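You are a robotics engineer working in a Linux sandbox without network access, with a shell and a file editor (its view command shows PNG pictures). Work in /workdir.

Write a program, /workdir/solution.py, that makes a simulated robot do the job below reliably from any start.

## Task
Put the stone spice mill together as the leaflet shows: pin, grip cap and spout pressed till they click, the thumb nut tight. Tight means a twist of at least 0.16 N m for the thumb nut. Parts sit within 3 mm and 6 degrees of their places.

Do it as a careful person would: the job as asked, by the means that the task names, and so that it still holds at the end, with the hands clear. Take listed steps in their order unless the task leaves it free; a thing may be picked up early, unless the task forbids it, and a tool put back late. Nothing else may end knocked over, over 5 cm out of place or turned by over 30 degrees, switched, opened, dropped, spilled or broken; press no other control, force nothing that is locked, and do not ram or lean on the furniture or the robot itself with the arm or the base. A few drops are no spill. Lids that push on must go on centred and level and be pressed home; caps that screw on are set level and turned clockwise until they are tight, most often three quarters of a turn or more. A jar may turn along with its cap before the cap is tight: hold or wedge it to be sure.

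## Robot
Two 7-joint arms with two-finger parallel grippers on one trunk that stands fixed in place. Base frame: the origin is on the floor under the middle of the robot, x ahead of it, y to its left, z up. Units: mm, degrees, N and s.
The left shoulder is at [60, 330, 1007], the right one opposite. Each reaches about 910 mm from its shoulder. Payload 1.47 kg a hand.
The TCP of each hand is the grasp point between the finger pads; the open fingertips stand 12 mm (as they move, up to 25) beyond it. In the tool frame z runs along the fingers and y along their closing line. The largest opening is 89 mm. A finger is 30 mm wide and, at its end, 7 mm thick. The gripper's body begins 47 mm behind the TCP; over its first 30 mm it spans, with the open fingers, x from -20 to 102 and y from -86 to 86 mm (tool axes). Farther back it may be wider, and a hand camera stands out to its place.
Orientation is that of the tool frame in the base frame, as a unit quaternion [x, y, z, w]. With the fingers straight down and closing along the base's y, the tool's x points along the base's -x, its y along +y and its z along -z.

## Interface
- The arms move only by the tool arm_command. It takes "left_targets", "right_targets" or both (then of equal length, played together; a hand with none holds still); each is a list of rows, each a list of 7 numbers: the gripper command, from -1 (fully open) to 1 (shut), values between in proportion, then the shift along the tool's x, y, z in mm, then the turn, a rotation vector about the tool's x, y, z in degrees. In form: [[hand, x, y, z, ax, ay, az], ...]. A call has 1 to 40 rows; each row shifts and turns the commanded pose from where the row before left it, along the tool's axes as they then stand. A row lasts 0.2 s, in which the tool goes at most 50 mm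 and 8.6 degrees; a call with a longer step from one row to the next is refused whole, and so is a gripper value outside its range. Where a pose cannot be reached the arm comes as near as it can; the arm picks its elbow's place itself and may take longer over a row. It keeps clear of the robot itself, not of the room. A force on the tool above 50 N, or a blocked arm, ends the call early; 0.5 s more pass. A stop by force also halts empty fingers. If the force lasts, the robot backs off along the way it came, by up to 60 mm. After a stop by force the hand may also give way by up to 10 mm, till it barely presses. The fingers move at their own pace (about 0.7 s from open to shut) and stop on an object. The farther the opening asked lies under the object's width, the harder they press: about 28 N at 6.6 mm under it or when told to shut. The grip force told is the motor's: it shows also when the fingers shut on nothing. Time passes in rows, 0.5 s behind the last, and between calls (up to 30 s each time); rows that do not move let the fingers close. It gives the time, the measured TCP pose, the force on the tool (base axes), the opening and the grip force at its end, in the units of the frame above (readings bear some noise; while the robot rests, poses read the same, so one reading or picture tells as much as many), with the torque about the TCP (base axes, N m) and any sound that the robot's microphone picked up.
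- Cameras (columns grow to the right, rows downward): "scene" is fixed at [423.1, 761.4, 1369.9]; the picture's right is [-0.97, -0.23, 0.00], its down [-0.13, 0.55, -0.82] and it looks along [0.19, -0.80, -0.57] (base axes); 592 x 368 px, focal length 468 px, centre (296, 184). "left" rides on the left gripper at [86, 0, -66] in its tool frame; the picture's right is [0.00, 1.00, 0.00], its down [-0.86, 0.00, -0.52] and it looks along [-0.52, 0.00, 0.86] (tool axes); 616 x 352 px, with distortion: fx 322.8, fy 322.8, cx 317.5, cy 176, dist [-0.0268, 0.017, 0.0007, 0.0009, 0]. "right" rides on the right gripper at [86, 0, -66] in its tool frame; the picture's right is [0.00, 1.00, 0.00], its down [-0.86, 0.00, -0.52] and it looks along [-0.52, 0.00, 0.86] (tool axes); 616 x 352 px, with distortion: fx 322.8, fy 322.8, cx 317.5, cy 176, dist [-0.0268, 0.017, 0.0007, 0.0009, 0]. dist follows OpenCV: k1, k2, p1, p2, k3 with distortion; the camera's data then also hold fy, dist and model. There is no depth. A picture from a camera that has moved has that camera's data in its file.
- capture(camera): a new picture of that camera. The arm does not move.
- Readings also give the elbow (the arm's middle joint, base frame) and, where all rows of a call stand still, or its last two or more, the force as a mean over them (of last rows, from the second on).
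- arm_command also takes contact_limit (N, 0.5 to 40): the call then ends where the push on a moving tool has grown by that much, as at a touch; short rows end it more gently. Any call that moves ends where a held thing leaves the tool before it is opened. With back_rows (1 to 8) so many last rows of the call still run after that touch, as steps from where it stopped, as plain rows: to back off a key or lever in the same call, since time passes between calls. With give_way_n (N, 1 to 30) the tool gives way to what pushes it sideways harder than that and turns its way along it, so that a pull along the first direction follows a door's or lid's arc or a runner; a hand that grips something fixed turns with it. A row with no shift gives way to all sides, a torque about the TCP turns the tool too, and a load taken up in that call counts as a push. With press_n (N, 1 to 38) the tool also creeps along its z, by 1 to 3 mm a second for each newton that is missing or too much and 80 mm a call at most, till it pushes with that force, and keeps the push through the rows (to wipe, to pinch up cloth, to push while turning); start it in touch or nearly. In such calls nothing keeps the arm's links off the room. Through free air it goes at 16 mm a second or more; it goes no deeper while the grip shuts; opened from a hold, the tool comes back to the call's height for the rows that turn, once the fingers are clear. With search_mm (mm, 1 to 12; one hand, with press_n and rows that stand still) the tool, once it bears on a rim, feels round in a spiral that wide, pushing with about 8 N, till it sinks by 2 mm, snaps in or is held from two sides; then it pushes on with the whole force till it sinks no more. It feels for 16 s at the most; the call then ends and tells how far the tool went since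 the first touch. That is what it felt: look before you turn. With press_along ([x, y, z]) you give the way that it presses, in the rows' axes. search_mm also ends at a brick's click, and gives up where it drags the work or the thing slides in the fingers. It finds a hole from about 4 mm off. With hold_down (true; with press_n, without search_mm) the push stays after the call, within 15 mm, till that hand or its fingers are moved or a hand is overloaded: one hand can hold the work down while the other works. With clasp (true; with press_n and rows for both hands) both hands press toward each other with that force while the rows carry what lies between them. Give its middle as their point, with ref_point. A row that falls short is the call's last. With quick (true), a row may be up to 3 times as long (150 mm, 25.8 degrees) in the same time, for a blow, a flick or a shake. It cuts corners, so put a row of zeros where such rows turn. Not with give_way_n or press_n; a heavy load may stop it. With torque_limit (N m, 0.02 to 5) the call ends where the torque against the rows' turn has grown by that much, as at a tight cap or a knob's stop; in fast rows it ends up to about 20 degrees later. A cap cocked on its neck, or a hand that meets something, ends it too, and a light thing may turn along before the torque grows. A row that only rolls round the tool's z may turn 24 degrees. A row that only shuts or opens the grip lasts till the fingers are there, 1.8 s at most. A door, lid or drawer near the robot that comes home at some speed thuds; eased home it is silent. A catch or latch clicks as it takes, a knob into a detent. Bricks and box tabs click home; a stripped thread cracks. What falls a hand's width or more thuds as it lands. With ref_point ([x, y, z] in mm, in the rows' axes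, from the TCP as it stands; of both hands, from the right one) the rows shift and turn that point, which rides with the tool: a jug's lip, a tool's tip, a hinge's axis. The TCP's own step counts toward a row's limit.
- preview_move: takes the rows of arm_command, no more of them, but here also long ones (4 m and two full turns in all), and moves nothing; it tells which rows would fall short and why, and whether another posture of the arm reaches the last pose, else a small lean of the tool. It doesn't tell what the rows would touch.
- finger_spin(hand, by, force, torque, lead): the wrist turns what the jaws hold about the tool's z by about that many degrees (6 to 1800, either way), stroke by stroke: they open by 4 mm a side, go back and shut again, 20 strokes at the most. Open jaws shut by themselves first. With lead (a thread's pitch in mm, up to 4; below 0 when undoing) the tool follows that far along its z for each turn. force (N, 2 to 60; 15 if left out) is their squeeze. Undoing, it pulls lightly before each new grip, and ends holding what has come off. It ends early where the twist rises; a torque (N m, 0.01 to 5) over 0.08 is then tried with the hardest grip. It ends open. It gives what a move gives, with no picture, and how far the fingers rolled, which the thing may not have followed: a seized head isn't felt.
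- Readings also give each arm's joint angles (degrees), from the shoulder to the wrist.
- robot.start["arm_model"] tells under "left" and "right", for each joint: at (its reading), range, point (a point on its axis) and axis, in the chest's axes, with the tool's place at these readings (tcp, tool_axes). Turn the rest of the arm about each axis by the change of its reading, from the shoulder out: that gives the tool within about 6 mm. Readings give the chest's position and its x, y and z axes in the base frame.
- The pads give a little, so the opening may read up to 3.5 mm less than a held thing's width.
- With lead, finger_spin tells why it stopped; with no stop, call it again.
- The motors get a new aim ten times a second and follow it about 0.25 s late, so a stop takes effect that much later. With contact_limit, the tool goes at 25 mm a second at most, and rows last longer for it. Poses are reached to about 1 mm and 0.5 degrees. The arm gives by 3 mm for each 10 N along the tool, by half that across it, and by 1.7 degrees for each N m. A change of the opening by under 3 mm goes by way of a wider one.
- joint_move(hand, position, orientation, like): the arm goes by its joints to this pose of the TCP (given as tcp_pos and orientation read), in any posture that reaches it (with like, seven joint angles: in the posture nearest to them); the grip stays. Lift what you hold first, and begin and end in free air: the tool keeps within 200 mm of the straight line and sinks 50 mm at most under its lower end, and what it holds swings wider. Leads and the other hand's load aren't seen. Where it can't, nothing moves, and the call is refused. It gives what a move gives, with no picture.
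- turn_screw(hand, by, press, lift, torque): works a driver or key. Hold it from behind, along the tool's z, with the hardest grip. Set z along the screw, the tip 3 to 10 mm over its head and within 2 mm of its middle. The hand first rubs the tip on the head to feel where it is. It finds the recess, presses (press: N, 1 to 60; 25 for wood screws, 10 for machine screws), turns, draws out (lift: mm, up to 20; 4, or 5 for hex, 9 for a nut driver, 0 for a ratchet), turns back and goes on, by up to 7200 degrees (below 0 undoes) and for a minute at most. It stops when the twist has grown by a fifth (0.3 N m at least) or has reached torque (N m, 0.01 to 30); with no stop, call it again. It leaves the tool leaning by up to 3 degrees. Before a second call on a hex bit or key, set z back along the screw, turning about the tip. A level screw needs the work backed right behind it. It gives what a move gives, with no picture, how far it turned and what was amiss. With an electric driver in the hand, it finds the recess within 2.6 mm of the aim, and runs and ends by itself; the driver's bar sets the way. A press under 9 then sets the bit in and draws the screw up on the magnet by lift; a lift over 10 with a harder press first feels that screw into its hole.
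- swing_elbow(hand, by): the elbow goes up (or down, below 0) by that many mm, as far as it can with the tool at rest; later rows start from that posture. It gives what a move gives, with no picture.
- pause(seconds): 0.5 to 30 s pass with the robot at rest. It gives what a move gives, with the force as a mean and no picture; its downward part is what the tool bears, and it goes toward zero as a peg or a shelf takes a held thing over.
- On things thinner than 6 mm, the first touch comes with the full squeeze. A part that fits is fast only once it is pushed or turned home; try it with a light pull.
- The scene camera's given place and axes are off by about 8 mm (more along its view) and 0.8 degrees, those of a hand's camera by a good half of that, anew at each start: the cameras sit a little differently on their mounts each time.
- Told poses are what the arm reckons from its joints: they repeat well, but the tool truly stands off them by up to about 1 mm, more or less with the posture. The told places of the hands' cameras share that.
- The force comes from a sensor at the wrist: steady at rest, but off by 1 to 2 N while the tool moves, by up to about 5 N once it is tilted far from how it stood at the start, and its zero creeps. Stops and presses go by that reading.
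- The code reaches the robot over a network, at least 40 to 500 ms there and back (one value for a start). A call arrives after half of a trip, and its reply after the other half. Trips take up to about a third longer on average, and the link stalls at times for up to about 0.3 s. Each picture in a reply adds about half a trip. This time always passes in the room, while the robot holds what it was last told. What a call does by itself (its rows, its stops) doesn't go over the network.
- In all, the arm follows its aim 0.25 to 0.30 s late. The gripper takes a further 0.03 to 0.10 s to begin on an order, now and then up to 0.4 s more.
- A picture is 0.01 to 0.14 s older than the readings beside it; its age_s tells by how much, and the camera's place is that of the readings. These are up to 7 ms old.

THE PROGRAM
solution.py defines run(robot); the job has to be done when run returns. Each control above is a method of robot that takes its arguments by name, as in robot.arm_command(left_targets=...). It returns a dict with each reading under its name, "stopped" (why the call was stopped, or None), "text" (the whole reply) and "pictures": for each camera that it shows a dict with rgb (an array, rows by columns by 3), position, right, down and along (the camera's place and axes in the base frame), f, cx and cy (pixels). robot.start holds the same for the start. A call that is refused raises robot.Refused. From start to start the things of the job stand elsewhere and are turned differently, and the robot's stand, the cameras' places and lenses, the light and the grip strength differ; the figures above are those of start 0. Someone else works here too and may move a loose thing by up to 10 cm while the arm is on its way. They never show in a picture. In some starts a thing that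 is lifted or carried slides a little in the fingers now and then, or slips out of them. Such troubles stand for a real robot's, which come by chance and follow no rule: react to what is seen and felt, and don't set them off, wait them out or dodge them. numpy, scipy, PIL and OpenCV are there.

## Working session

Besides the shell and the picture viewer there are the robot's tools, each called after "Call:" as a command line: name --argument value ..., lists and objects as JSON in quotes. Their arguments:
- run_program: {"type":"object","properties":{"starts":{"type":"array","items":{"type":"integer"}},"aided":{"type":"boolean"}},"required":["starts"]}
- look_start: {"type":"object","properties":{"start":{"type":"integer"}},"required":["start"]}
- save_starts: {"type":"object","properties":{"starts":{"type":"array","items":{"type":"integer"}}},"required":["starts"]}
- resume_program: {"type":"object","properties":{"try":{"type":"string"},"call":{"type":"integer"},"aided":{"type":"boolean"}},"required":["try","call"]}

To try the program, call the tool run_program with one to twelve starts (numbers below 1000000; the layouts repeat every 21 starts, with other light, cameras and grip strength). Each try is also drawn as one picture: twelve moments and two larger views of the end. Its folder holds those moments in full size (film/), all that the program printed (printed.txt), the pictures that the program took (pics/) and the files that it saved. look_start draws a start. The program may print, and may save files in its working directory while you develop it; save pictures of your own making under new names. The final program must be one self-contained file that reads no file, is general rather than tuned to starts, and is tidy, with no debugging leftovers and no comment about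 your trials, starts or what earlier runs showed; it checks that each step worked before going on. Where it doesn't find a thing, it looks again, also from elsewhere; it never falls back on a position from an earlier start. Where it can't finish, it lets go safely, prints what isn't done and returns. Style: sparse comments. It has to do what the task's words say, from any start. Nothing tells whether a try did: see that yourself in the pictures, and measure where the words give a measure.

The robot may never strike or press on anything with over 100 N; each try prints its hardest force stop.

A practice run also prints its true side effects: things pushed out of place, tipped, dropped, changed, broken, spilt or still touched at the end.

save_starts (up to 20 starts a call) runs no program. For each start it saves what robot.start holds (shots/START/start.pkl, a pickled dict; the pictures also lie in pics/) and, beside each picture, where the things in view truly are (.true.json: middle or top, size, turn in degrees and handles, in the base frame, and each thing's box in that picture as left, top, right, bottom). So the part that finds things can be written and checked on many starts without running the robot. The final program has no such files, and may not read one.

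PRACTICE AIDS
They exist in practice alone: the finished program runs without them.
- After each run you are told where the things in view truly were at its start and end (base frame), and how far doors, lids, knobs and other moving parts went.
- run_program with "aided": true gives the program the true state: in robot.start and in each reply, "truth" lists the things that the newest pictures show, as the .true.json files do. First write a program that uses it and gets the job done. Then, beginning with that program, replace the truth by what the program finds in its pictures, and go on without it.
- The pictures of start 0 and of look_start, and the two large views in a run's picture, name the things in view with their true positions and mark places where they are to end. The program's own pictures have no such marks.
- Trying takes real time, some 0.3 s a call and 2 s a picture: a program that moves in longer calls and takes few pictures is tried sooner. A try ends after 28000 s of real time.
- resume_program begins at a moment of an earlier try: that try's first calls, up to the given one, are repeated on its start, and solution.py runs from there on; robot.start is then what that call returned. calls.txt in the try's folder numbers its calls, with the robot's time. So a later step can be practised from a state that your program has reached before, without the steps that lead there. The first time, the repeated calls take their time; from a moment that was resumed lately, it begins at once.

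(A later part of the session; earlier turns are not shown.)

```bash
cd /workdir/dev; cat 24_scene.py
```

```text
def matches(views, name, at, reach, screens):
    """For each view: the thing's visible edge points, their normals, where the picture has them, and how clearly."""
    found = []
    for view in views:
        points, tangents = view.outline(SHAPES[name], at, screens)
        if len(points) > 5:
            pixels, normals = view.trace(at, points, tangents)
            found.append((view, points, normals, *view.snap(pixels, normals, reach)))
    return found


def misfit(found, at, mount=None):
    errors = [np.sum((view.project(at @ points, mount and view.tool @ mount) - pixels) * normals, 1)
              for view, points, normals, pixels, _ in found]
    return np.concatenate(errors), np.concatenate([clear * np.where(points[:, 2] == 0, 0.35, 1) for _, points, _, _, clear in found])


def refine(views, name, at, spreads, screens=(), pivot=None):
    for reach in (3, 2, 1.5):
        found = matches(views, name, at, reach, screens)
        if found:
            at = moved(at, solve(lambda change: misfit(found, moved(at, change, pivot)), spreads), pivot)
    return at


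def judge(views, name, at, screens=()):
    """How surely the pictures show the thing there (0 to 1), and the share of it that they can show."""
    total = weight = best = 0
    for view, points, normals, pixels, clear in matches(views, name, at, 2, screens):
        error = np.sum((view.project(at @ points) - pixels) * normals, 1)
        edges = np.mean(np.minimum(2 * clear, 1) * np.exp(-(error / 1.1) ** 2))
        share = len(points) / len(SHAPES[name].edges(at.inverse @ view.eye.p)[0])
        body = view.cover([at @ b for b in SHAPES[name].bodies])
        free = ~view.fingers & ~view.cover([place @ b for shape, place in screens for b in shape.bodies])
        inner, outer = swell(body, -1) & ~view.fingers, swell(body, 5) & ~swell(body, 2) & free
        if (inner & free).sum() > 0.3 * inner.sum():
            inner &= free
        tone = view.tone(name)
        colour = min(1, tone[inner].sum() / (inner.sum() + 1) / FILLS.get(name, 0.7)) * (1 - tone[outer].sum() / (outer.sum() + 5))
        total, weight, best = total + share ** 2 * edges * colour, weight + share ** 2, max(best, share)
    return total / (weight + 0.05), best


def scan(view, name, at, reach, screens=(), tone=None):
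    """The best fit of the thing shifted level by up to the reach in pixels: its score and its frame."""
    shape = SHAPES[name]
    points, tangents = view.outline(shape, at, screens) if tone is None else shape.edges(at.inverse @ view.eye.p)
    if len(points) < 8:
        return 0, at
    every = len(points) // 90 + 1
    score = view.slide(*view.trace(at, points[::every], tangents[::every]), reach)
    if tone is not None:
        bodies = [view.project(at @ body) for body in shape.bodies]
        low, high = np.floor(np.vstack(bodies).min(0)).astype(int) - 6, np.ceil(np.vstack(bodies).max(0)).astype(int) + 7
        if (high - low).max() > 700:
            return 0, at
        mask = np.zeros((high - low)[::-1], np.uint8)
        for body in bodies:
            cv2.fillConvexPoly(mask, cv2.convexHull(np.round(body - low).astype(np.int32)), 1)
        area = window(tone, low - reach, high + reach)
        inner, outer = (cv2.matchTemplate(area, (m / m.sum()).astype(np.float32), cv2.TM_CCORR)
                        for m in (mask, swell(mask, 5) & ~swell(mask, 2)))
        score = (np.maximum(score, 0) + 0.1) * np.minimum(1, inner / FILLS.get(name, 0.7)) * (1 - outer)
    shift = np.array(np.unravel_index(score.argmax(), score.shape))[::-1] - reach
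    middle = np.mean(at @ points, 0)
    return score.max(), at + (view.ground(view.project(middle) + shift, middle[2]) - middle)


def twist(views, name, at, angles, screens):
    """The thing turned about its axis by the one of these angles that best fits its edges."""
    def score(frame):
        total = 0
        for view in views:
            points, tangents = view.outline(SHAPES[name], frame, screens)
            telling = np.abs(np.hypot(*points[:, :2].T) - 38) < 17 if name == "stone" else points[:, 2] > 0
            if telling.any():
                total += view.slide(*view.trace(frame, points[telling], tangents[telling]), 1).max() * telling.sum()
        return total
    return max((at @ Frame(R=spin(angle)) for angle in angles), key=score)


def plumb(view, name, at, heights, screens):
    """The thing moved up or down to where it fits the picture best, and how sure that is."""
    _, height = max((scan(view, name, at + h * UP, 1, screens)[0] - abs(h) / 300, h) for h in heights)
    found = refine([view], name, at + height * UP, [0.1, 0.1, 2, 0, 0, name in KEYED], screens)
    return found, judge([view], name, found, screens)[0]


def seeds_of(mask, cell):
    """Pixels spread over a mask, one for each of its patches that is about a cell wide."""
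    v, u = np.nonzero(swell(swell(mask, -1), 1))
    pixels, seeds = np.c_[u, v].astype(float), []
    while len(pixels):
        middle = pixels[0]
        for _ in range(2):
            middle = pixels[np.abs(pixels - middle).max(1) <= cell].mean(0)
        near = np.abs(pixels - middle).max(1) <= cell
        if near.sum() > 12:
            seeds.append(middle)
        near[0] = True
        pixels = pixels[~near]
    return seeds


def postures(name, fallen):
    """The ways in which a part can come to rest."""
    if not fallen:
        return [spin(yaw) for yaw in range(0, 1 if name == "stone" else KEYED.get(name, 1), 10)]
    return [spin(yaw) @ turn(tip) for tip, period in FALLS.get(name, ()) for yaw in range(0, period, 12)]


def posed(name, R, middle, floor):
    shape = SHAPES[name]
    return Frame([*(middle - R @ shape.middle)[:2], floor - (shape.points @ R[2]).min() * (R[2, 2] < 0.9)], R)


class Scene(World):
    """Finds the things in the pictures of the hands' cameras."""

    def screens(self, *skip):
        return [(SHAPES[name], at) for name, at in self.things.items() if name not in skip]

    def spreads(self, name, at, height=0):
        return [3, 3, height, 0, 0, 3 if name in KEYED or at.tilt > 20 else 0]

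    def track(self, view, name, at, within=8, swing=0, height=0):
        """The thing's frame as the picture shows it near the expected one, and how sure that is."""
        screens = self.screens(name)
        reach = int(within * view.focal[0] / np.linalg.norm(at @ SHAPES[name].middle - view.eye.p)) + 1
        tries = [moved(at, [0, 0, 0, 0, 0, angle]) for angle in np.arange(-swing, swing + 1, 3)]
        _, found = max((scan(view, name, guess, reach, screens) for guess in tries), key=first)
        found = refine([view], name, found, self.spreads(name, at, height), screens)
        return found, judge([view], name, found, screens)[0]

    def candidates(self, views, name, turns, floor, anywhere=False):
        """Places where the thing may be, with how sure each is, the surest first."""
        shape, screens, rough = SHAPES[name], self.screens(name), []
        size = np.linalg.norm(shape.high - shape.low) / 2
        for view in views:
            taken = view.cover([at @ b for s, at in screens for b in s.bodies if (at @ b)[:, 2].max() > floor + 3], 1)
            tone = view.tone(name) * ~taken
            cell = int(np.clip(0.8 * size * view.focal[0] / (view.eye.p[2] - floor), 14, 70))
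            for seed in seeds_of(tone > 0.5, cell):
                middle = view.ground(seed, floor + shape.middle[2])
                if np.linalg.norm(middle - view.eye.p) < 750 and (anywhere or self.inset(middle) > -15):
                    rough.append(max((scan(view, name, posed(name, R, middle, floor), cell + 4, tone=tone) for R in turns),
                                     key=first))
        fits = []
        for score, at in sorted(rough, key=lambda fit: -fit[0])[:10]:
            if score > 0.08 and not any(np.linalg.norm(at.p - other.p) < 3 and np.allclose(at.R, other.R, atol=0.15) for _, other in fits):
                at = refine(views, name, at, self.spreads(name, at), screens)
                fits.append((judge(views, name, at, screens)[0], at))
        return sorted(fits, key=lambda fit: -fit[0])

    def find(self, views, name):
        """Looks for a loose thing wherever it can stand or lie; tells whether it was found."""
        screens, fits = self.screens(name), [(0, None, None)]
        if name in ON_REST and "rest" in self.things:
            for view in views:
                at, _ = self.track(view, name, Frame(self.things["rest"] @ ON_REST[name]))
                at = refine(views, name, at, self.spreads(name, at), screens)
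                if np.linalg.norm(self.things["rest"] @ ON_REST[name] - at.p) < 6:
                    fits.append((2 * judge(views, name, at, screens)[0], at, "rest"))
        for fallen in (False, True):
            turns = postures(name, fallen)
            if turns and max(fits, key=first)[0] < 0.42:
                fits += [(*fit, None) for fit in self.candidates(views, name, turns, self.table_z)]
        sure, at, carrier = max(fits, key=first)
        LOG("find", name, round(sure, 2), at and at.p.round(1), at and round(at.tilt), carrier)
        if sure < 0.28:
            return False
        if KEYED.get(name) == 360 and at.tilt < 20:
            at = twist(views, name, at, range(0, 360, 3 if name == "stone" else 180), screens)
            at = refine(views, name, at, self.spreads(name, at), screens)
        self.put(name, at)
        self.carriers[name] = carrier
        return True

    def find_mill(self, views):
        """The mill's frame and how sure that is; until the table is known, at any height."""
        known, best = self.corners is not None, (0, None)
        for rise, view in product([0] if known else [0, -15, 15, -30, 30, -45, 45, -60, 60], views):
            for _, at in self.candidates([view], "tray", [np.eye(3)], self.table_z + rise, anywhere=True)[:1]:
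                at = refine([view], "tray", at, [3, 3, 0 if known else 8, 0, 0, 0], self.screens("base", "tray"))
                _, at = max((scan(view, "base", Frame(at.p, spin(yaw)), 2) for yaw in range(0, 360, 3)), key=first)
                at = refine(views, "base", at, [2, 2, 0 if known else 3, 0, 0, 2], self.screens("base"))
                best = max(best, (judge(views, "base", at, self.screens("base"))[0], at), key=first)
            if best[0] > 0.45:
                break
        return best

    def find_table(self, views):
        """The table's corners: the rectangle round all that has its colour and hangs together with the mill."""
        centre, offsets = self.things["base"].p, np.arange(-700, 701, 4.0)
        grid = np.stack(np.meshgrid(centre[0] + offsets, centre[1] + offsets, self.table_z), -1)[:, :, 0]
        votes = np.zeros(grid.shape[:2])
        for view in views:
            pixels = view.project(grid)
            votes += view.sample(view.tone("table"), pixels) * view.within(pixels)
        near = np.linalg.norm(grid - centre, axis=-1) < 170
        _, labels = cv2.connectedComponents((swell(swell(votes > 0.7, -2), 2) | near).astype(np.uint8))
        mine = (labels == labels[near][0]) & (votes > 0.7)
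        self.corners = cv2.boxPoints(cv2.minAreaRect(grid[mine][:, :2].astype(np.float32))).astype(float)

    def find_leaflet(self, views):
        """The leaflet leans at a far edge of the table: its frame, from where its paper meets the table's colour."""
        rim = np.array([(x, 0, 0, 0, -1, 0) for x in range(-200, 201, 20)]
                       + [(210 * side, y, 0, side, 0, 0) for y in range(10, 160, 20) for side in (1, -1)], float)
        offsets = np.array(list(product(range(-150, 151, 6), range(-330, -60, 6), [1.5])))
        best = -np.inf, None
        for a, b in zip(self.corners, np.roll(self.corners, 1, 0)):
            back = unit((a + b) / 2 - self.corners.mean(0))
            if back @ unit(self.corners.mean(0)) < 0.4:
                continue
            for angle in (-4, 0, 4):
                edge = Frame([*(a + b) / 2, self.table_z], spin(np.degrees(np.arctan2(back[1], back[0])) - 90 + angle))
                places, R, score = edge @ offsets, edge.R @ turn([60, 0, 0]), 0
                for view, side in product(views, (1, -1)):
                    pixels = view.project(places[:, None] + (rim[:, :3] + 5 * side * rim[:, 3:]) @ R.T)
                    score = score + side * (view.sample(view.tone("table"), pixels) * view.within(pixels)).sum(1)
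                best = max(best, (score.max(), Frame(places[score.argmax()], R)), key=first)
        return best[0] / len(rim), refine(views, "leaflet", best[1], [3, 3, 0, 0, 0, 1], self.screens())


def finger_edges(view):
    lines = FINGER_LINES if view.width > 20 else FINGER_LINES[:3]
    points = np.vstack([stations(np.array(a), np.array(b), 1.2) for a, b in lines]) + [0, view.width / 2, fingertip(view.width)]
    tangents = np.vstack([np.tile(unit(np.subtract(b, a)), (len(stations(np.array(a), np.array(b), 1.2)), 1)) for a, b in lines])
    points, tangents = (np.vstack([half, half * [1, -1, 1]]) for half in (points, tangents))
    pixels, normals = view.trace(view.tool, points, tangents)
    shown = view.within(pixels)
    return points[shown], pixels[shown], normals[shown]


def calibrate(hand, finger_views, mill_views=(), mill=None):
    """Fits the camera's mount to the fingers' outlines, and also to the mill once that is found."""
    if mill is None:
        fits = []
        for depth in np.arange(-27, 27.1, 1.5):
            hand.mount = MOUNT @ Frame([0, 0, depth])
            score = sum(view.slide(*finger_edges(view)[1:], 45) for view in finger_views)
            fits.append((score.max(), depth, *np.unravel_index(score.argmax(), score.shape)))
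        _, depth, row, column = max(fits)
        scale = ((MOUNT.inverse @ [8, 0, 15])[2] - depth) / finger_views[0].focal[0]
        hand.mount = MOUNT @ Frame([(45 - column) * scale, (45 - row) * scale, depth])
    for reach in (5, 3, 2, 2) if mill is None else (4, 3, 2, 2):
        found = matches(mill_views, "base", mill, reach, ())
        fingers = [(view, points, normals, *view.snap(pixels, normals, reach))
                   for view in finger_views for points, pixels, normals in [finger_edges(view)]]

        def residuals(change):
            mount = hand.mount @ Frame(change[:3], turn(change[3:6]))
            parts = [misfit([match], match[0].tool, mount) for match in fingers]
            if found:
                errors, weights = misfit(found, moved(mill, change[6:]), mount)
                parts.append((errors, 0.3 * weights))
            return [np.concatenate(column) for column in zip(*parts)]

        change = solve(residuals, [9, 9, 9, 0.3, 0.3, 0.3] + ([3, 3, 3, 0, 0, 2] if found else [0] * 6))
        hand.mount = hand.mount @ Frame(change[:3], turn(change[3:6]))
        mill = mill and moved(mill, change[6:])
    return mill


def table_tint(views, table_z):
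    """The table's colour in this camera: the bluest that covers much of the ground ahead."""
    grid = np.stack(np.meshgrid(np.arange(400, 950, 6.0), np.arange(-350, 350, 6.0), table_z), -1).reshape(-1, 3)
    tints = []
    for view in views:
        pixels = view.project(grid)
        u, v = pixels[view.within(pixels)].astype(int).T
        tints.append(view.tint[v, u][view.rgb[v, u, 1] > 60])
    tints = np.vstack(tints)
    warmth = tints.sum(1)
    return np.median(tints[warmth < np.percentile(warmth, 4) + 0.16], 0)
```

```bash
cd /workdir/dev; cat 30_hand.py 40_plan.py
```

```text
class Trouble(Exception):
    """A step did not work out as planned."""


class Hand:
    def __init__(self, robot, name, world):
        self.robot, self.name, self.world = robot, name, world
        self.side = 1 if name == "left" else -1
        start = robot.start
        self.shoulder = np.add(start["chest position"], start["arm_model"][name]["point"][0])
        self.asked, self.parked, self.clicked = FULL_OPEN, False, False
        self.part = self.hold = self.span = self.table_tint = None
        self.mount = MOUNT
        self.note(start)
        self.aim = self.tool

    def note(self, reply):
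        place, orientation, self.force, self.torque, self.joints = (
            np.array(reply[f"{self.name}_{key}"], float) for key in ("tcp_pos", "orientation", "wrist_force", "torque", "joint angles"))
        self.tool = Frame(place, Rotation.from_quat(orientation).as_matrix())
        self.width, self.stopped = float(reply[f"{self.name}_gripper_width"]), reply.get("stopped")
        self.clicked |= bool(re.search("heard:.*(snap|click)", reply.get("text", "")))
        NOTE(self, reply)

    def look(self):
        reply = self.robot.capture(camera=self.name)
        SAVE(self, reply)
        return View(reply["pictures"][self.name], self)

    def radial(self, p):
        return np.degrees(np.arctan2(p[1] - self.shoulder[1], p[0] - self.shoulder[0]))

    def bearing(self, tool):
        return wrap(tool.heading - self.radial(tool.p))

    def stretch(self, tool):
        return np.linalg.norm(wrist_of(tool, self.shoulder)[0] - self.shoulder)

    def balls(self, tool, width, load=False):
        balls = [carried(tool, hand_balls(round(min(width, FULL_OPEN)))), arm_balls(tool, self.shoulder)]
        if load and self.part:
            balls.append(carried(tool @ self.hold, part_balls(self.part)))
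        return np.vstack(balls)

    def strain(self, tool, solids, width, rise):
        """How awkward a pose is that is reached from straight above; infinite where it cannot be had."""
        bearing, stretch = abs(self.bearing(tool)), max(self.stretch(tool), self.stretch(tool + rise * UP))
        if bearing > 130 or not 250 < stretch < FULL_SPAN:
            return np.inf
        balls = self.balls(tool, width)
        gap = self.world.gap(balls, solids)
        if gap < 1:
            return np.inf
        across = max(0, -self.side * tool.p[1] - 60) / 25
        return (2.5 * max(0, 5 - gap) + self.world.overhang(balls) / 8 + (bearing / 70) ** 2 + across
                + max(0, stretch - 600) / 15 + max(0, stretch - EASY_SPAN) + self.parked / 2)

    def line(self, a, b, step=30, swing=7):
        """Poses from a to b; the wrist rolls the way round that its last joint allows."""
        bearing = self.bearing(a)
        if a is self.aim:
            bearing = self.side * self.joints[6] + wrap(bearing - self.side * self.joints[6])
        begin, end = self.radial(a.p) + bearing, self.radial(b.p) + self.bearing(b)
        if abs(wrap(end - begin)) < 10:
            end = begin + wrap(end - begin)
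        start = spin(-begin) @ a.R
        lean = turn_of(start.T @ spin(-end) @ b.R)
        angle = abs(end - begin) + np.linalg.norm(lean)
        count = int(max(1, np.ceil(np.linalg.norm(b.p - a.p) / step), np.ceil(angle / swing)))
        return [Frame(a.p + (b.p - a.p) * t, spin(begin + (end - begin) * t) @ start @ turn(lean * t))
                for t in np.arange(1, count + 1) / count]

    def send(self, steps, **options):
        """Plays steps of the tool; tells whether they were stopped. Raises Trouble when the held part is gone."""
        rows = [[float(np.clip(1 - 2 * self.asked / FULL_OPEN, -1, 1)), *map(float, step)] for step in steps]
        for i in range(0, len(rows), 40):
            self.note(self.robot.arm_command(**{f"{self.name}_targets": rows[i:i + 40]}, **options))
            TRACE(self, rows[i:i + 40], options)
            if self.stopped:
                break
        if self.stopped or "press_n" in options or self.miss(self.aim) > 3:
            self.aim = self.tool
        if self.part and self.width < self.span - 4.5:
            name, self.part = self.part, None
            self.world.last_seen[name] = self.tool.p
            raise Trouble(f"the {TITLES[name]} slipped out of the fingers")
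        return bool(self.stopped)

    def follow(self, poses, wait=0, rest=0, **options):
        steps, most = [], 3 if options.get("quick") else 1
        for pose in poses:
            shift, swing = self.aim.R.T @ (pose.p - self.aim.p), turn_of(self.aim.R.T @ pose.R)
            count = int(max(1, np.ceil(np.linalg.norm(shift) / 45 / most), np.ceil(np.linalg.norm(swing) / 8.4 / most)))
            steps += [[*turn(swing * k / count).T @ shift / count, *swing / count] for k in range(count)]
            self.aim = pose
        return self.send([STILL] * wait + steps + [STILL] * rest, **options)

    def move(self, goal, step=15, **options):
        return self.follow(self.line(self.aim, goal, step), **options)

    def descend(self, goal, careful=(0,), limit=5):
        """Goes over the goal and straight down to it, slowly near the careful heights; tells whether it touched."""
        height = self.aim.p[2] - goal.p[2]
        poses = self.line(self.aim, goal + height * UP, 4, 2)
        while height > 0:
            height = max(0, height - (1.5 if any(-3 < height - h < 7 for h in careful) else 4.5))
            poses.append(goal + height * UP)
        return self.follow(poses, contact_limit=limit)

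    def press(self, force, poses=(), **options):
        return self.follow(poses, rest=5, press_n=force, press_along=(self.tool.R.T @ -UP).tolist(), **options)

    def rise(self, height, step=12):
        self.move(self.within_reach(self.aim + height * UP, FULL_SPAN), step, rest=2)

    def miss(self, goal):
        return np.linalg.norm(goal.p - self.tool.p) + np.linalg.norm(turn_of(goal.R.T @ self.tool.R))

    def open_to(self, width, rows=2):
        self.asked = width
        self.send([STILL] * rows)

    def within_reach(self, tool, span=EASY_SPAN):
        for _ in range(4):
            excess = self.stretch(tool) - span
            if excess <= 0:
                break
            tool = tool + (excess + 1) * unit((self.shoulder - tool.p) * [1, 1, 0])
        return tool

    def ways(self, goal):
        """Ways up, across and down to the goal, the lowest first."""
        here, low = self.aim, max(self.aim.p[2], goal.p[2])
        if np.linalg.norm((goal.p - here.p)[:2]) > 50:
            low = max(low, self.world.table_z + (70 if self.part else 140))
        else:
            yield [here, goal]
        for height, back in [*product((0, 25, 50, 80, 120, 170, 230), [0]), *product((60, 150, 260), [120])]:
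            up = [Frame([*t.p[:2], low + height], t.R) for t in (here, goal)]
            inward = [t + back * unit((self.shoulder - t.p) * [1, 1, 0]) for t in up if back]
            yield [here, up[0], *inward, up[1], goal]

    def path(self, stops, step, swing):
        span = max(EASY_SPAN, self.stretch(stops[0]), self.stretch(stops[-1]))
        return [self.within_reach(t, span + 0.5) for a, b in zip(stops, stops[1:]) if np.any(a.p != b.p) or b is stops[-1]
                for t in self.line(a, b, step, swing)]

    def route(self, goal):
        solids, width, best = self.world.solids(), max(self.width, self.asked), (-3, None)
        ends = [(t.p[:2], min(4, self.world.gap(self.balls(t, width, True), solids)) - 1) for t in (self.aim, goal)]
        for stops in self.ways(goal):
            slack = 0
            for t in self.path(stops, 12, 5):
                need = min(18, *[gap + 0.2 * np.linalg.norm(t.p[:2] - p) for p, gap in ends])
                slack = min(slack, self.world.gap(self.balls(t, width, True), solids) - need)
                if slack <= best[0]:
                    break
            best = max(best, (slack, stops), key=first)
            if slack >= 0:
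                break
        if best[1] is None:
            raise Trouble(f"the {self.name} hand has no free way")
        return best[1]

    def travel(self, goal):
        self.parked, step = False, 25 if self.part else 40
        poses = self.path(self.route(goal), step, 7)
        poses[-1:] = self.line(poses[-2] if len(poses) > 1 else self.aim, goal, step / 3, 3)
        if self.follow(poses, rest=2):
            raise Trouble(f"the {self.name} hand was stopped on its way")
        if self.miss(goal) > 3:
            self.move(goal, rest=2)
        if self.miss(goal) > 8:
            raise Trouble(f"the {self.name} hand fell short")

    def park(self):
        if not self.parked:
            self.travel(Frame([350, self.side * 400, self.world.table_z + 300], attitude(0, 10)))
            self.parked = True


Grasp = namedtuple("Grasp", "cost hand width point tool key")
Landing = namedtuple("Landing", "cost place")
DROPS = {"steel": (0, 4, 8, 12), "leather": (0, 4, 8, 12, 18)}
ROOM_TO_GRASP, ROOM_TO_RELEASE = 14, 9


def leaning(lean):
    return ((lean - 14) / 12) ** 2


class Planner:
    """Chooses the hand and its poses so that a part is taken and set down within reach and clear of all else."""

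    def __init__(self, scene, hands):
        self.scene, self.hands, self.fine = scene, hands, False

    def leans(self):
        return range(0, 49, 3 if self.fine else 7)

    def headings(self):
        return range(0, 360, 5 if self.fine else 15)

    def rise(self, name, at):
        """How far a part has to be raised there to be in free air."""
        seated = np.linalg.norm((self.scene.seat(name).p - at.p) * [1, 1, 0.1]) < 8
        return 22 + (SEATS[name][2] if seated else 15 * (name == "pin"))

    def grasps(self, name, at, holds=None):
        solids, rise, found = self.scene.solids(), self.rise(name, at), []
        for hand, (index, (width, point, headings, penalty)), lean in product(self.hands, enumerate(holds or HOLDS[name]), self.leans()):
            for heading in headings or self.headings():
                tool = grasp_at(at @ point, width, at.yaw + heading, lean)
                cost = hand.strain(tool, solids, width + ROOM_TO_GRASP, rise) + penalty + leaning(lean)
                if cost < np.inf:
                    found.append(Grasp(cost, hand, width, point, tool, (hand.name, index, lean, heading * (name in KEYED))))
        return sorted(found, key=first)

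    def landing(self, name, hand, hold, width, goal):
        """The best frame in which the hand lets go of the part at its goal."""
        solids, rise, best = self.scene.solids([name]), self.rise(name, goal), Landing(np.inf, None)
        for drop in DROPS.get(name, (0,)):
            if drop / 2 > best.cost:
                break
            yaws = range(0, 360, KEYED[name]) if name in KEYED else self.headings()
            places = [Frame(goal.p + drop * UP, goal.R @ spin(yaw)) for yaw in yaws]
            costs = [hand.strain(at @ hold.inverse, solids, width + ROOM_TO_RELEASE, rise - drop) + drop / 2 for at in places]
            best = min(best, *map(Landing, costs, places), key=first)
        return best

    def transfer(self, name, goal, grasps=None):
        """The cost of the best direct way to take the part to the goal, and its grasp."""
        at, best, known = self.scene.things[name], (np.inf, None), {}
        for grasp in self.grasps(name, at) if grasps is None else grasps:
            if grasp.cost >= best[0]:
                break
            if grasp.key not in known:
                known[grasp.key] = self.landing(name, grasp.hand, grasp.tool.inverse @ at, grasp.width, goal).cost
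            best = min(best, (grasp.cost + known[grasp.key], grasp), key=first)
        return best

    def free_spots(self, name, near):
        """Places on the table with room round the part, the roomiest and nearest first."""
        scene, (_, _, length, width, radius, _) = self.scene, SOLIDS[name][0]
        radius += np.hypot(length, width)
        axes = [np.arange(a, b, 10) for a, b in zip(scene.corners.min(0), scene.corners.max(0))]
        grid = np.stack(np.meshgrid(*axes, scene.table_z), -1).reshape(-1, 3)
        room = np.min([outside(grid, solid) for solid in scene.solids([name])] + [scene.inset(grid) + 5], 0) - radius
        far = np.min([np.linalg.norm((grid - hand.shoulder)[:, :2], axis=1) for hand in self.hands], 0)
        cost = np.linalg.norm(grid - near, axis=1) / 25 + np.maximum(0, far - 620) / 4 - np.minimum(room, 55)
        spots = []
        for index in np.argsort(cost):
            if room[index] > 12 and far[index] > 380 and all(np.linalg.norm(grid[index] - other) > 70 for other in spots):
                spots.append(grid[index])
        return spots

    def onward(self, name, at, goal):
        """What the direct way to the goal would cost if the part stood in that frame."""
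        before, self.scene.things[name] = self.scene.things[name], at
        cost = self.transfer(name, goal)[0]
        self.scene.things[name] = before
        return cost

    def relay(self, name, goal):
        """The cheapest way by a stop on the table: its cost, the first grasp and the stop."""
        at, best = self.scene.things[name], (np.inf, None, None)
        grasps = self.grasps(name, at)
        for spot in self.free_spots(name, (at.p + goal.p) / 2)[:7 if grasps else 0]:
            for yaw in range(0, KEYED.get(name, 1), 30):
                stop = Frame(spot, spin(yaw))
                cost, grasp = self.transfer(name, stop, grasps)
                if cost < best[0]:
                    best = min(best, (cost + min(80, self.onward(name, stop, goal)) + 8, grasp, stop), key=first)
            if best[0] < 35:
                break
        return best

    def choose(self, name, goal):
        """The grasp for the part's next move, and the stop on the table if it needs one."""
        best = np.inf, None, None
        for self.fine in (False, True):
            best = min(best, (*self.transfer(name, goal), None), key=first)
            if best[0] > 25:
                best = min(best, self.relay(name, goal), key=first)
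            if best[0] < 45:
                break
        LOG("plan", name, round(best[0], 1), best[1] and (best[1].key, round(best[1].hand.bearing(best[1].tool))), best[2] and best[2].p)
        if best[1] is None:
            raise Trouble(f"no hand can take the {TITLES[name]} to its place")
        return best[1:]

    def strokes(self, point):
        """The hand, lean and headings for the longest clockwise stroke on the nut."""
        solids, best = self.scene.solids(["nut"]), (np.inf,)
        for hand, lean in product(self.hands, range(0, 31, 6)):
            headings = hand.radial(point) + np.arange(130, -131, -5)
            strains = np.array([hand.strain(grasp_at(point, 27, h, lean), solids, 27 + ROOM_TO_RELEASE, 25) for h in headings])
            for a, b in combinations(range(len(headings)), 2):
                best = min(best, (strains[a:b + 1].max() + lean / 10 + 500 / (b - a), hand, lean, headings[a], headings[b]), key=first)
        if best[0] == np.inf:
            raise Trouble("no hand can turn the thumb nut")
        return best[1:]
```

```bash
cd /workdir/dev; cat 50_job.py dbg.py lib.py sv.py pw.py t8.py t13.py
```

```text
LOOSE = ("stone", "rest", "cup", "sieve", "spout", "bar", "grip", "cap", "nut", "spacer", "pin", "steel", "leather")
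CLICKS = {"pin": (0, 0, 76), "cap": (0, 0, 19), "spout": (-8, 0, 3)}
FAINT = {"pin": 0.1, "steel": 0.15}
TABLE_GUESS, NUT_TRAVEL, NUT_PITCH = 730.0, 7.5, 1.25


class Job:
    def __init__(self, robot):
        self.robot, self.scene = robot, Scene(TABLE_GUESS)
        self.hands = [Hand(robot, name, self.scene) for name in ("left", "right")]
        self.planner = Planner(self.scene, self.hands)
        self.placed, self.done = set(), []

    def use(self, hand):
        for other in self.hands:
            if other is not hand:
                other.park()
        return hand

    def survey(self):
        scene, seen, fingers = self.scene, {}, {}
        for hand in self.hands:
            seen[hand] = []
            for x, y in ((400, 200), (600, 220), (780, 180)):
                hand.move(Frame([x, hand.side * y, 1050], attitude(0, 31)), step=40, rest=3)
                seen[hand].append(hand.look())
                if x == 600:
                    fingers[hand] = seen[hand][-1:]
                    for width in (45, 8):
                        hand.open_to(width, 6)
                        fingers[hand].append(hand.look())
                    hand.asked = FULL_OPEN
            hand.park()
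            calibrate(hand, fingers[hand])
            hand.table_tint = table_tint(seen[hand], scene.table_z)
        views = sum(seen.values(), [])
        sure, mill = scene.find_mill([seen[hand][k] for k in (1, 2, 0) for hand in self.hands])
        if sure < 0.3:
            raise Trouble("the mill is not in sight")
        scene.table_z = np.mean([calibrate(hand, fingers[hand], seen[hand], mill).p[2] for hand in self.hands]) + 0.4
        scene.put("base", refine(views, "base", Frame([*mill.p[:2], scene.table_z], mill.R), [2, 2, 0, 0, 0, 2]))
        scene.find_table(views)
        sure, leaflet = scene.find_leaflet(views)
        if sure > 0.6:
            scene.put("leaflet", leaflet)
        for name in [name for name in LOOSE if not scene.find(views, name)]:
            self.search(name)
        LOG("survey", round(scene.table_z, 1), ERR(scene))

    def search(self, name):
        """Looks for a thing from above, first where it was last seen, then over the whole table."""
        scene, views = self.scene, []
        centre = np.append(scene.corners.mean(0), scene.table_z)
        near = scene.last_seen.get(name, centre)
        spots = [centre + 0.6 * (np.append(p, scene.table_z) - centre)
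                 for p in (*scene.corners, *(scene.corners + np.roll(scene.corners, 1, 0)) / 2)]
        for spot, shift in [(near, -60), (near, 60)] + [(p, 0) for p in sorted(spots, key=lambda p: np.linalg.norm(p - near))]:
            hand = min(self.hands, key=lambda hand: np.linalg.norm(spot - hand.shoulder) + 80 * hand.parked)
            heading = hand.radial(spot)
            place = spot + spin(heading) @ [-70, shift, 0]
            self.use(hand).asked = FULL_OPEN
            hand.travel(hand.within_reach(Frame([*place[:2], scene.table_z + 300], attitude(heading, 31))))
            views.append(hand.look())
            if scene.find(views[-3:], name):
                return
        raise Trouble(f"the {TITLES[name]} is not in sight")

    def follow_mill(self, view):
        """Measures the mill and what is on it anew; tells whether it is still about where it was."""
        scene, before = self.scene, self.scene.things["base"]
        found, sure = scene.track(view, "base", before, within=10, height=0.5)
        LOG(" mill", (found.p - before.p).round(1), round(wrap(found.yaw - before.yaw), 1), round(sure, 2))
        if sure < 0.4:
            return False
        scene.put("base", found)
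        return True

    def follow_others(self, view, skip):
        for name in LOOSE:
            if name in self.scene.things and name not in self.placed and name != skip and not self.scene.carriers.get(name):
                sure, share = judge([view], name, self.scene.things[name], self.scene.screens(name))
                if share > 0.8 and sure < 0.2 and self.scene.track(view, name, self.scene.things[name])[1] < 0.25:
                    LOG(" lost sight of", name)
                    self.scene.find([view], name)

    def pick(self, name, grasp):
        scene, hand, at = self.scene, self.use(grasp.hand), self.scene.things[name]
        hold, hand.asked = grasp.tool.inverse @ at, grasp.width + ROOM_TO_GRASP
        rise = self.planner.rise(name, at)
        hand.travel(hand.within_reach(grasp.tool + max(rise, SOLIDS[name][-1][5] - grasp.point[2] + 15) * UP, FULL_SPAN))
        view = hand.look()
        found, sure = scene.track(view, name, at, swing=6 * (name in KEYED))
        LOG(" pick", name, (found.p - at.p).round(1), round(wrap(found.yaw - at.yaw), 1), round(sure, 2), OFF(name, found))
        if sure < FAINT.get(name, 0.3):
            if not scene.find([view], name):
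                scene.take(name)
            raise Trouble(f"the {TITLES[name]} is no longer where it was")
        scene.put(name, found)
        self.follow_others(view, name)
        tool = found @ hold.inverse
        if scene.gap(hand.balls(tool, hand.asked), scene.solids()) < -0.5:
            raise Trouble(f"the way to the {TITLES[name]} is blocked")
        hand.descend(tool - 2.5 * (0 < grasp.point[2] < 2) * UP)
        if hand.tool.p[2] > tool.p[2] + 2.5:
            raise Trouble(f"the fingers met something beside the {TITLES[name]}")
        hand.open_to(0, 3)
        LOG(" shut", hand.width, (hand.tool.p - tool.p).round(1), hand.force)
        if not -4.5 < hand.width - grasp.width < 3:
            scene.take(name)
            raise Trouble(f"the fingers missed the {TITLES[name]}")
        hand.part, hand.span, hand.hold = name, hand.width, centred(hand.tool.inverse @ found, hold, grasp.point)
        scene.take(name)
        hand.rise(rise, 8)

    def hover(self, hand, goal_now):
        """Brings the held part over its goal, as the picture there shows both; gives the frame to let go in."""
        scene, name = self.scene, hand.part
        for _ in range(4):
            goal = goal_now()
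            place = self.planner.landing(name, hand, hand.hold, hand.span + 1.5, goal).place
            if place is None:
                raise Trouble(f"the {TITLES[name]} cannot be set down as it is held")
            above = Frame(goal.p + self.planner.rise(name, goal) * UP, place.R)
            hand.travel(above @ hand.hold.inverse)
            view, held = hand.look(), hand.tool @ hand.hold
            slid, sure = plumb(view, name, held, np.arange(-24, 13, 1.5), ())
            LOG(" held", name, (slid.p - held.p).round(1), round(sure, 2), OFF(name, held))
            if abs(slid.p[2] - held.p[2]) > 2 and sure > FAINT.get(name, 0.3):
                hand.hold = hand.tool.inverse @ refine([view], name, slid, [0.5, 0.5, 2, 0.5, 0.5, name in KEYED])
                continue
            view.screens.append((SHAPES[name], held))
            if goal.p[2] > scene.table_z + 10 and not self.follow_seat(view, name):
                self.find_mill(hand)
                continue
            place = goal_now() @ goal.inverse @ place
            if np.linalg.norm((place.p - held.p)[:2]) < 6:
                return place
        raise Trouble(f"the place for the {TITLES[name]} could not be measured")

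    def follow_seat(self, view, name):
        if not self.follow_mill(view):
            return False
        carrier = "stone" if name == "bar" else SEATS[name][0]
        if carrier != "base":
            before = self.scene.things[carrier]
            found, sure = self.scene.track(view, carrier, before, within=2, swing=3 * (carrier in KEYED))
            LOG(" on", carrier, (found.p - before.p).round(1), round(wrap(found.yaw - before.yaw), 1), round(sure, 2),
                (self.scene.things["base"].inverse @ found).p.round(1))
            if sure > 0.3:
                self.scene.put(carrier, found)
        return True

    def find_mill(self, hand):
        scene = self.scene
        for back in (90, 160):
            heading = hand.radial(scene.things["base"].p)
            place = scene.things["base"].p - back * spin(heading)[:, 0] + 330 * UP
            R = spin(heading - hand.tool.heading) @ hand.tool.R if hand.part else attitude(heading, 31)
            hand.travel(hand.within_reach(Frame(place, R)))
            sure, mill = scene.find_mill([hand.look()])
            LOG(" mill found", round(sure, 2), mill and mill.p.round(1))
            if sure > 0.3:
                return scene.put("base", mill)
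        raise Trouble("the mill is not in sight")

    def release(self, hand, at, rise):
        name, hand.part = hand.part, None
        hand.asked = hand.span + 1.5 + ROOM_TO_RELEASE
        self.scene.put(name, at)
        hand.move(hand.within_reach(hand.aim + rise * UP, FULL_SPAN), 12, wait=2, rest=2)

    def set_aside(self, hand, stop):
        name, place = hand.part, self.hover(hand, lambda: stop)
        drop = place.p[2] - stop.p[2]
        hand.descend(place @ hand.hold.inverse - (0 if drop else 3) * UP, (3,))
        self.release(hand, Frame(stop.p, place.R), SOLIDS[name][-1][5] + 15)

    def insert(self, hand):
        """Lowers the held part onto its seat and lets it go there."""
        scene, name = self.scene, hand.part
        depth = SEATS[name][2]
        for _ in range(3):
            place = self.hover(hand, lambda: scene.seat(name))
            drop, hand.clicked = place.p[2] - scene.seat(name).p[2], False
            goal, beyond = place @ hand.hold.inverse, 0 if drop > 1 else 2.5
            short = lambda: hand.tool.p[2] - goal.p[2]
            hand.descend(goal - beyond * UP, (beyond, depth - drop + beyond))
            LOG(" down", name, (hand.tool.p - goal.p).round(1), hand.force, hand.clicked)
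            for _ in range(2):
                if short() < (5 if name == "cap" else 2.5) or hand.clicked:
                    break
                if name == "bar" and short() < 13:
                    hand.press(4, [moved(hand.aim, [0, 0, 0, 0, 0, a], Frame(place.p)) for a in (1, 2, 3, 2, 1, 0, -1, -2, -3, -2, -1, 0)])
                else:
                    hand.press(8, search_mm=3)
                LOG(" felt", (hand.tool.p - goal.p).round(1), hand.force, hand.clicked)
            for force in (12, 18) if name in CLICKS and short() < 5 else ():
                if not hand.clicked:
                    hand.press(force)
                    LOG(" pressed", force, (hand.tool.p - goal.p).round(1), hand.force, hand.clicked)
            if hand.clicked or short() < (5 if name in CLICKS else 2.5):
                break
            hand.rise(depth + 22 - short())
        else:
            raise Trouble(f"the {TITLES[name]} does not go on")
        if name == "stone":
            self.centre_stone(hand)
        at = Frame([*(hand.tool @ hand.hold).p[:2], place.p[2] - drop], place.R) if name in ("stone", "cup") else place - drop * UP
        self.release(hand, at, depth + 25)
        scene.carriers[name] = "stone" if name == "bar" else SEATS[name][0]
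        self.placed.add(name)
        if hand.clicked and name in CLICKS:
            self.done.append(name)
        self.inspect(hand, name)

    def centre_stone(self, hand):
        """Nudges the stone, still held, until its eye is centred on the pin as the drive bar needs it."""
        scene = self.scene
        for _ in range(5):
            view, held = hand.look(), hand.tool @ hand.hold
            scene.put("stone", Frame([*held.p[:2], scene.seat("stone").p[2]], spin(held.yaw)))
            self.follow_mill(view)
            found, sure = scene.track(view, "stone", scene.things["stone"], within=3)
            scene.take("stone")
            seat = scene.seat("stone")
            error = (seat.inverse @ found).p * [1, 1, 0]
            LOG(" centre", error.round(2), round(wrap(found.yaw - seat.yaw), 1), round(sure, 2), (found.p - held.p).round(1))
            if sure < 0.3:
                return
            hand.hold = hand.tool.inverse @ found
            if abs(error[0]) < 0.9 and abs(error[1]) < 0.45:
                return
            goal = hand.tool - seat.R @ error
            hand.follow([hand.aim + 3 * UP, goal + 3 * UP, goal + 3 * UP, goal + UP, goal], rest=1)

    def inspect(self, hand, name):
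        view, at = hand.look(), self.scene.things[name]
        self.follow_mill(view)
        at = self.scene.things[name]
        found, sure = plumb(view, name, at, np.arange(-3, SEATS[name][2] + 4, 1.5), self.scene.screens(name))
        LOG(" placed", name, (found.p - at.p).round(1), round(sure, 2), OFF(name, at))

    def poke(self, name):
        """Presses a part home with the shut fingertips."""
        scene = self.scene
        point, solids = scene.things[name] @ CLICKS[name], scene.solids([name])
        poses = [(hand, grasp_at(point, 0, heading, lean), lean) for hand in self.hands for lean in (4, 8, 12, 18, 24)
                 for heading in (scene.things[name].yaw + np.arange(0, 360, 180 if name == "spout" else 15))]
        cost, hand, tool = min(((hand.strain(tool + (name == "spout") * 17 * UP, solids, 0, 30) + lean / 3, hand, tool) for hand, tool, lean in poses), key=first)
        if cost == np.inf:
            raise Trouble(f"no hand can press on the {TITLES[name]}")
        self.use(hand).asked = 0
        hand.travel(tool + 40 * UP)
        before = scene.things[name]
        if not self.follow_seat(hand.look(), name):
            return self.find_mill(hand)
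        tool, hand.clicked = scene.things[name] @ before.inverse @ tool, False
        hand.descend(tool - 2 * UP, (4,))
        for force in (15, 28):
            if not hand.clicked:
                hand.press(force)
                LOG(" poked", force, (hand.tool.p - tool.p).round(1), hand.force, hand.clicked)
        hand.rise(40)
        if not hand.clicked:
            raise Trouble(f"the {TITLES[name]} did not click")
        self.done.append(name)

    def screw(self):
        scene = self.scene
        point = lambda: scene.seat("nut").p + (5 - 0.0) * UP
        hand, lean, start, end = self.planner.strokes(point())
        LOG("strokes", hand.name, lean, round(start), round(end))
        pose = lambda heading, sunk=0: grasp_at(point() - sunk * UP, 27, heading, lean)
        self.use(hand).asked = 27 + ROOM_TO_RELEASE
        hand.travel(pose(start) + 25 * UP)
        if not self.follow_mill(hand.look()):
            return self.find_mill(hand)
        hand.descend(pose(start))
        turned = 0
        while turned < 4000:
            hand.asked = 22.5
            headings = np.linspace(start, end, int((start - end) / 8) + 2)
            stopped = hand.follow([pose(h, (start - h) * NUT_PITCH / 360) for h in headings], wait=2, torque_limit=0.15)
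            turned += (start - hand.tool.heading + 20) % 360 - 20
            LOG(" stroke", round(turned), stopped, hand.width, hand.force, hand.torque)
            if stopped:
                hand.asked = 0
                for _ in range(3):
                    here = hand.tool.heading
                    stopped = hand.follow([moved(hand.tool, [0, 0, 0, 0, 0, -a], Frame(point())) for a in np.arange(1, 25, 1)], wait=2, torque_limit=0.22)
                    LOG(" tighten", stopped, round(wrap(here - hand.tool.heading), 1), hand.width, hand.force, hand.torque)
                if stopped:
                    break
            hand.asked = 27 + ROOM_TO_RELEASE
            here = start - ((start - hand.tool.heading + 20) % 360 - 20)
            hand.follow([pose(h) for h in np.linspace(here, start, int((start - here) / 20) + 2)], wait=2, rest=1, quick=True)
        hand.asked = 27 + ROOM_TO_RELEASE
        hand.move(hand.aim + 35 * UP, wait=2, rest=2)
        scene.put("nut", scene.seat("nut") - NUT_TRAVEL * UP)
        self.inspect(hand, "nut")
        self.done.append("nut")

    def advance(self, name):
        """Does the next thing that the part still needs."""
        if name in self.placed:
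            if name in CLICKS:
                self.poke(name)
            elif name == "nut":
                self.screw()
            else:
                self.done.append(name)
        elif name not in self.scene.things:
            self.search(name)
        else:
            grasp, stop = self.planner.choose(name, self.scene.seat(name))
            self.pick(name, grasp)
            if stop:
                self.set_aside(grasp.hand, stop)
            else:
                self.insert(grasp.hand)

    def recover(self):
        """Empties the hands safely and lifts them clear."""
        for hand in self.hands:
            if hand.parked:
                continue
            if not hand.part and hand.asked < hand.width:
                hand.open_to(min(hand.width + ROOM_TO_RELEASE, FULL_OPEN))
            hand.rise(np.clip(self.scene.table_z + 260 - hand.tool.p[2], 0, 90))
            for spot in self.planner.free_spots(hand.part, hand.tool.p)[:6] if hand.part else ():
                for yaw in range(0, KEYED.get(hand.part, 1), 30):
                    stop = Frame(spot, spin((hand.tool @ hand.hold).yaw + yaw))
                    if hand.part and self.planner.landing(hand.part, hand, hand.hold, hand.span + 1.5, stop).cost < 25:
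                        self.set_aside(hand, stop)

    def assemble(self):
        for name in SEATS:
            troubles, shaken = 0, False
            for _ in range(25):
                try:
                    if shaken:
                        self.recover()
                        shaken = False
                    if name in self.done:
                        break
                    self.advance(name)
                except (Trouble, self.robot.Refused) as trouble:
                    print(f"{TITLES[name]}: {trouble}")
                    LOG("TROUBLE", name, trouble)
                    troubles, shaken = troubles + 1, True
                    if troubles > 7:
                        break
            if name not in self.done:
                raise Trouble(f"the {TITLES[name]} could not be fitted")


def run(robot):
    job = Job(robot)
    try:
        job.survey()
        job.assemble()
    except (Trouble, robot.Refused) as trouble:
        print(f"Stopped: {trouble}.")
    for step in (job.recover, *(hand.park for hand in job.hands)):
        with suppress(Trouble, robot.Refused):
            step()
    left = [TITLES[name] for name in SEATS if name not in job.done]
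    print(f"Not done: {', '.join(left)}." if left else "The mill is assembled.")

import pickle as _pk, time as _tm
_N=[0]; _C=[0]; _TR={}; _T=[0.0]; _ON=[True]
def NOTE(h,r): h.reply=r; _T[0]=r['time_s']
def TRACE(h, rows, opt):
    r=h.reply; _C[0]+=1
    extra=[l[:110] for l in r['text'].split('\n') if not l.startswith(('time_s','left_','right_','chest','left joints','right joints'))]
    opt={k:v for k,v in opt.items() if k!='press_along'}
    with open('trace.txt','a') as f:
        f.write(f"#{_C[0]} {r['time_s']:.1f} {h.name[0]} n{len(rows)} {opt} p{np.round(h.tool.p,1)} hd{h.tool.heading:.0f} ln{180-h.tool.tilt:.0f} miss{h.miss(h.aim):.1f} F{h.force} T{h.torque} w{h.width} g{r[h.name+'_grip_force']} q{h.joints.round().astype(int).tolist()} {extra}\n")
def LOG(*a):
    if not _ON[0]: return
    with open('trace.txt','a') as f: print('##',*a,file=f)
    with open('log.txt','a') as f: print(f'{_T[0]:.0f}s #{_C[0]} p{_N[0]-1}',*a,file=f)
NAMES={'spice mill base':'base','top millstone':'stone','brass spacer':'spacer','drive bar':'bar','steel washer':'steel','leather washer':'leather','mill grip':'grip','flour cup':'cup','flour sieve':'sieve','pivot pin':'pin','thumb nut':'nut','grip cap':'cap','flour spout':'spout','parts rest':'rest','spice mill leaflet':'leaflet'}
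def from_truth(T):
    out={}
    for t in T:
        n=NAMES.get(t['name'])
        if n:
            f=Frame([*t['centre'][:2],t['foot_top_z'][0]],spin(t['yaw']))
            if n=='base': f=f@Frame([-35,0,0])
            f.true_tilt=t.get('tilt'); out[n]=f
    return out
def OFF(name,at):
    t=_TR.get(name)
    return '' if t is None else f'true{(t.p-at.p).round(1)}'+(f' yaw{wrap(t.yaw-at.yaw,KEYED[name]):.1f}' if name in KEYED else '')+(f' tilt{t.true_tilt}' if t.true_tilt else '')
def ERR(W): return {n:round(float(np.linalg.norm(_TR[n].p-a.p)),1) for n,a in W.things.items() if n in _TR and n!='leaflet'}
def SAVE(h,o):
    _C[0]+=1; _TR.update(from_truth(o.get('truth') or []))
    o=dict(o); o['mount']=(h.mount.p,h.mount.R); o['tint']=h.table_tint; W=h.world
    o['world']=({k:(f.p,f.R) for k,f in W.things.items()},W.corners,W.table_z,dict(W.carriers)); o['held']=h.part and (h.part,h.hold.p,h.hold.R)
    P=dict(o['pictures'][h.name]); P['png']=cv2.imencode('.png',P.pop('rgb'))[1]; o['pictures']={h.name:P}
    o['last']={k:v for k,v in h.reply.items() if k not in('pictures','truth')}
    _pk.dump(o,open(f'p{_N[0]:03d}.pkl','wb')); _N[0]+=1
import os,glob,pickle,json,sys,time
_d=os.path.dirname(os.path.abspath(__file__))
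for _f in sorted(glob.glob(_d+'/[0-9][0-9]_*.py')): exec(compile(open(_f).read(),_f,'exec'))
exec(open(_d+'/dbg.py').read())
from off import show
_ON[0]=False
np.set_printoptions(precision=2,suppress=True,linewidth=170)
NOMINAL=Frame([86,0,-66],Rotation.from_matrix(np.array([[0,1,0],[-0.8563,0,-0.5165],[-0.5165,0,0.8563]]).T).as_matrix())
BA=json.load(open(_d+'/ba.json'))
try: CAL=json.load(open(_d+'/cal.json'))
except Exception: CAL=BA
class FH:
    def __init__(s,name,cal=None):
        s.name=name; s.part=None; s.mount=NOMINAL if cal is None else NOMINAL@Frame(cal[3:6],turn(cal[:3]))
def load(f,hand=None,own=False):
    f=sorted(glob.glob(f))[0]; o=pickle.load(open(f,'rb')); n=list(o['pictures'])[0]; P=dict(o['pictures'][n]); P['rgb']=cv2.imdecode(P['png'],1)
    s=f.split('start')[1].split('/')[0]; h=hand or FH(n,CAL.get(s+n)); l=o['last']
    if own or (hand is None and s+n not in CAL): h.mount=Frame(*o['mount'])
    h.tool=Frame(l[n+'_tcp_pos'],Rotation.from_quat(l[n+'_orientation']).as_matrix()); h.width=float(l[n+'_gripper_width'])
    v=View(P,h); v.truth=from_truth(o.get('truth',[])); v.o=o; v.file=f; return v
def draw(v,items,sc=2,box=None,gamma=.8):
    im=(255*(v.rgb[...,::-1]/255)**gamma).astype(np.uint8); uvs=[]
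    for it in items:
        uvs.append(it if isinstance(it,np.ndarray) else v.project(it[1]@v.outline(*it)[0]))
    if box is None: x0,y0,x1,y1=0,0,*v.size
    else:
        c=np.vstack(uvs[:1]); c=(c.min(0)+c.max(0))/2 if len(c) else v.size/2
        x0,y0=np.clip(np.round(c-box).astype(int),0,np.maximum(v.size-2*box,0)); x1,y1=x0+2*box,y0+2*box
    im=cv2.resize(im[y0:y1,x0:x1],None,fx=sc,fy=sc,interpolation=cv2.INTER_CUBIC)
    for k,uv in enumerate(uvs):
        for u in np.round((uv-[x0,y0]+.5)*sc-.5).astype(int):
            if 0<=u[0]<im.shape[1]-1 and 0<=u[1]<im.shape[0]-1: im[u[1]:u[1]+2,u[0]:u[0]+2]=[(0,255,0),(255,0,255),(255,255,0),(0,0,255)][k%4]
    return im
def pic(run,s,k):
    """A saved picture of a job run, with the world as the program knew it."""
    f=glob.glob(f'/workdir/runs/{run:03d}_start{s}/p{k:03d}.pkl')[0]; v=load(f,own=True); o=v.o; v.hand.table_tint=o['tint']
    th,c,z,car=o['world']; W=Scene(z); W.corners=c; W.things={n:Frame(*x) for n,x in th.items()}; W.carriers=dict(car)
    v.held=o['held'] and (o['held'][0],v.tool@Frame(*o['held'][1:])); return v,W
from lib import *
def world(s):
    th,corners,tz,m=pickle.load(open(f'/tmp/sv{s}.pkl','rb')); W=Scene(tz); W.corners=corners; W.things={k:Frame(*f) for k,f in th.items()}
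    H={}; V=[]; T={}
    for n in ('left','right'):
        h=FH(n); h.mount=Frame(*m[n][:2]); h.table_tint=m[n][2]; H[n]=h
        V+=[load(f,h) for f in sorted(glob.glob(f'../runs/011_start{s}/*{n}_survey*.pkl'))]
    for v in V: T.update(v.truth)
    return W,H,V,T
from sv import *
class PH(Hand):
    def __init__(s,n,W):
        s.name,s.world=n,W; s.side=1 if n=='left' else -1; s.shoulder=np.array([60,330*s.side,1007.]); s.part=None; s.parked=False
def pworld(s,upto=None):
    W,H,V,T=world(s); lf=W.things['leaflet']; W.things=dict(T); W.things['leaflet']=lf; W.table_z=730
    for n in SEATS:
        if n==upto or upto is None: break
        W.things[n]=W.seat(n)-(7.5*UP if n=='nut' else 0)
    return W,Planner(W,[PH(n,W) for n in ('left','right')]),V
from lib import *
assert np.allclose(MOUNT.R,NOMINAL.R,atol=2e-3)
for s in sys.argv[1:]:
    d=f'../runs/011_start{s}'; t0=time.time(); W=Scene(730); V=[]; T={}; HV={}
    for n in ('left','right'):
        h=FH(n); sv=[load(f,h) for f in sorted(glob.glob(f'{d}/*{n}_survey*.pkl'))]; fv=[load(f,h) for f in sorted(glob.glob(f'{d}/*{n}_fing*.pkl'))]+sv[1:2]
        calibrate(h,fv); h.table_tint=table_tint(sv,730); V+=sv; HV[n]=(h,sv,fv)
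        for v in sv: T.update(v.truth)
    t1=time.time()
    q,b=W.find_mill([V[1],V[4]]); out=f'{s}: cal {t1-t0:.1f}s mill q{q:.2f} {b.p-T["base"].p} {wrap(b.yaw-T["base"].yaw):.1f} {time.time()-t1:.1f}s'
    for n,(h,sv,fv) in HV.items():
        b2=calibrate(h,fv,sv,b); ref=FH(n,CAL[s+n]).mount; out+=f' |{n[0]} {b2.p-T["base"].p} rot{turn_of((ref.inverse@h.mount).R)} e{h.mount@(ref.inverse@[10,0,70])-[10,0,70]}'
    W.things['base']=b2; W.table_z=b2.p[2]; W.find_table(V); t1=time.time(); q,l=W.find_leaflet(V)
    print(out); tl=T['leaflet']@Frame([0,-96,1.5]); print('   table',W.corners.round().astype(int).tolist(),'leaflet',round(q,2),l.p-tl.p,round(wrap(l.yaw-tl.yaw),1),f'{time.time()-t1:.1f}s',flush=True)
    W.things['leaflet']=l
    pickle.dump(({k:(f.p,f.R) for k,f in W.things.items()},W.corners,W.table_z,{n:(h.mount.p,h.mount.R,h.table_tint) for n,(h,_,_) in HV.items()}),open(f'/tmp/sv{s}.pkl','wb'))
from pw import *
for s in sys.argv[1:]:
    W,P,V=pworld(s); out=f'{s}: '; t00=time.time()
    def LOG(*a):
        global out; out+=' '.join(map(str,a[1:])).replace("'",'').replace(' None','')
    for n in SEATS:
        t0=time.time()
        try:
            for k in range(3):
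                g,st=P.choose(n,W.seat(n))
                if st is None: break
                W.things[n]=st; out+=' THEN '
        except Trouble as e: out+=' FAIL'
        out+=f' ({time.time()-t0:.0f}s)'*(time.time()-t0>3)+' | '
        W.things[n]=W.seat(n)
        if n=='nut': h,l,a,b=P.strokes(W.seat(n).p+5*UP); out+=f'strokes {h.name[0]} L{l} {a-b:.0f} | '; W.things[n]=W.seat(n)-7.5*UP
    print(out,f'{time.time()-t00:.0f}s',flush=True)
```

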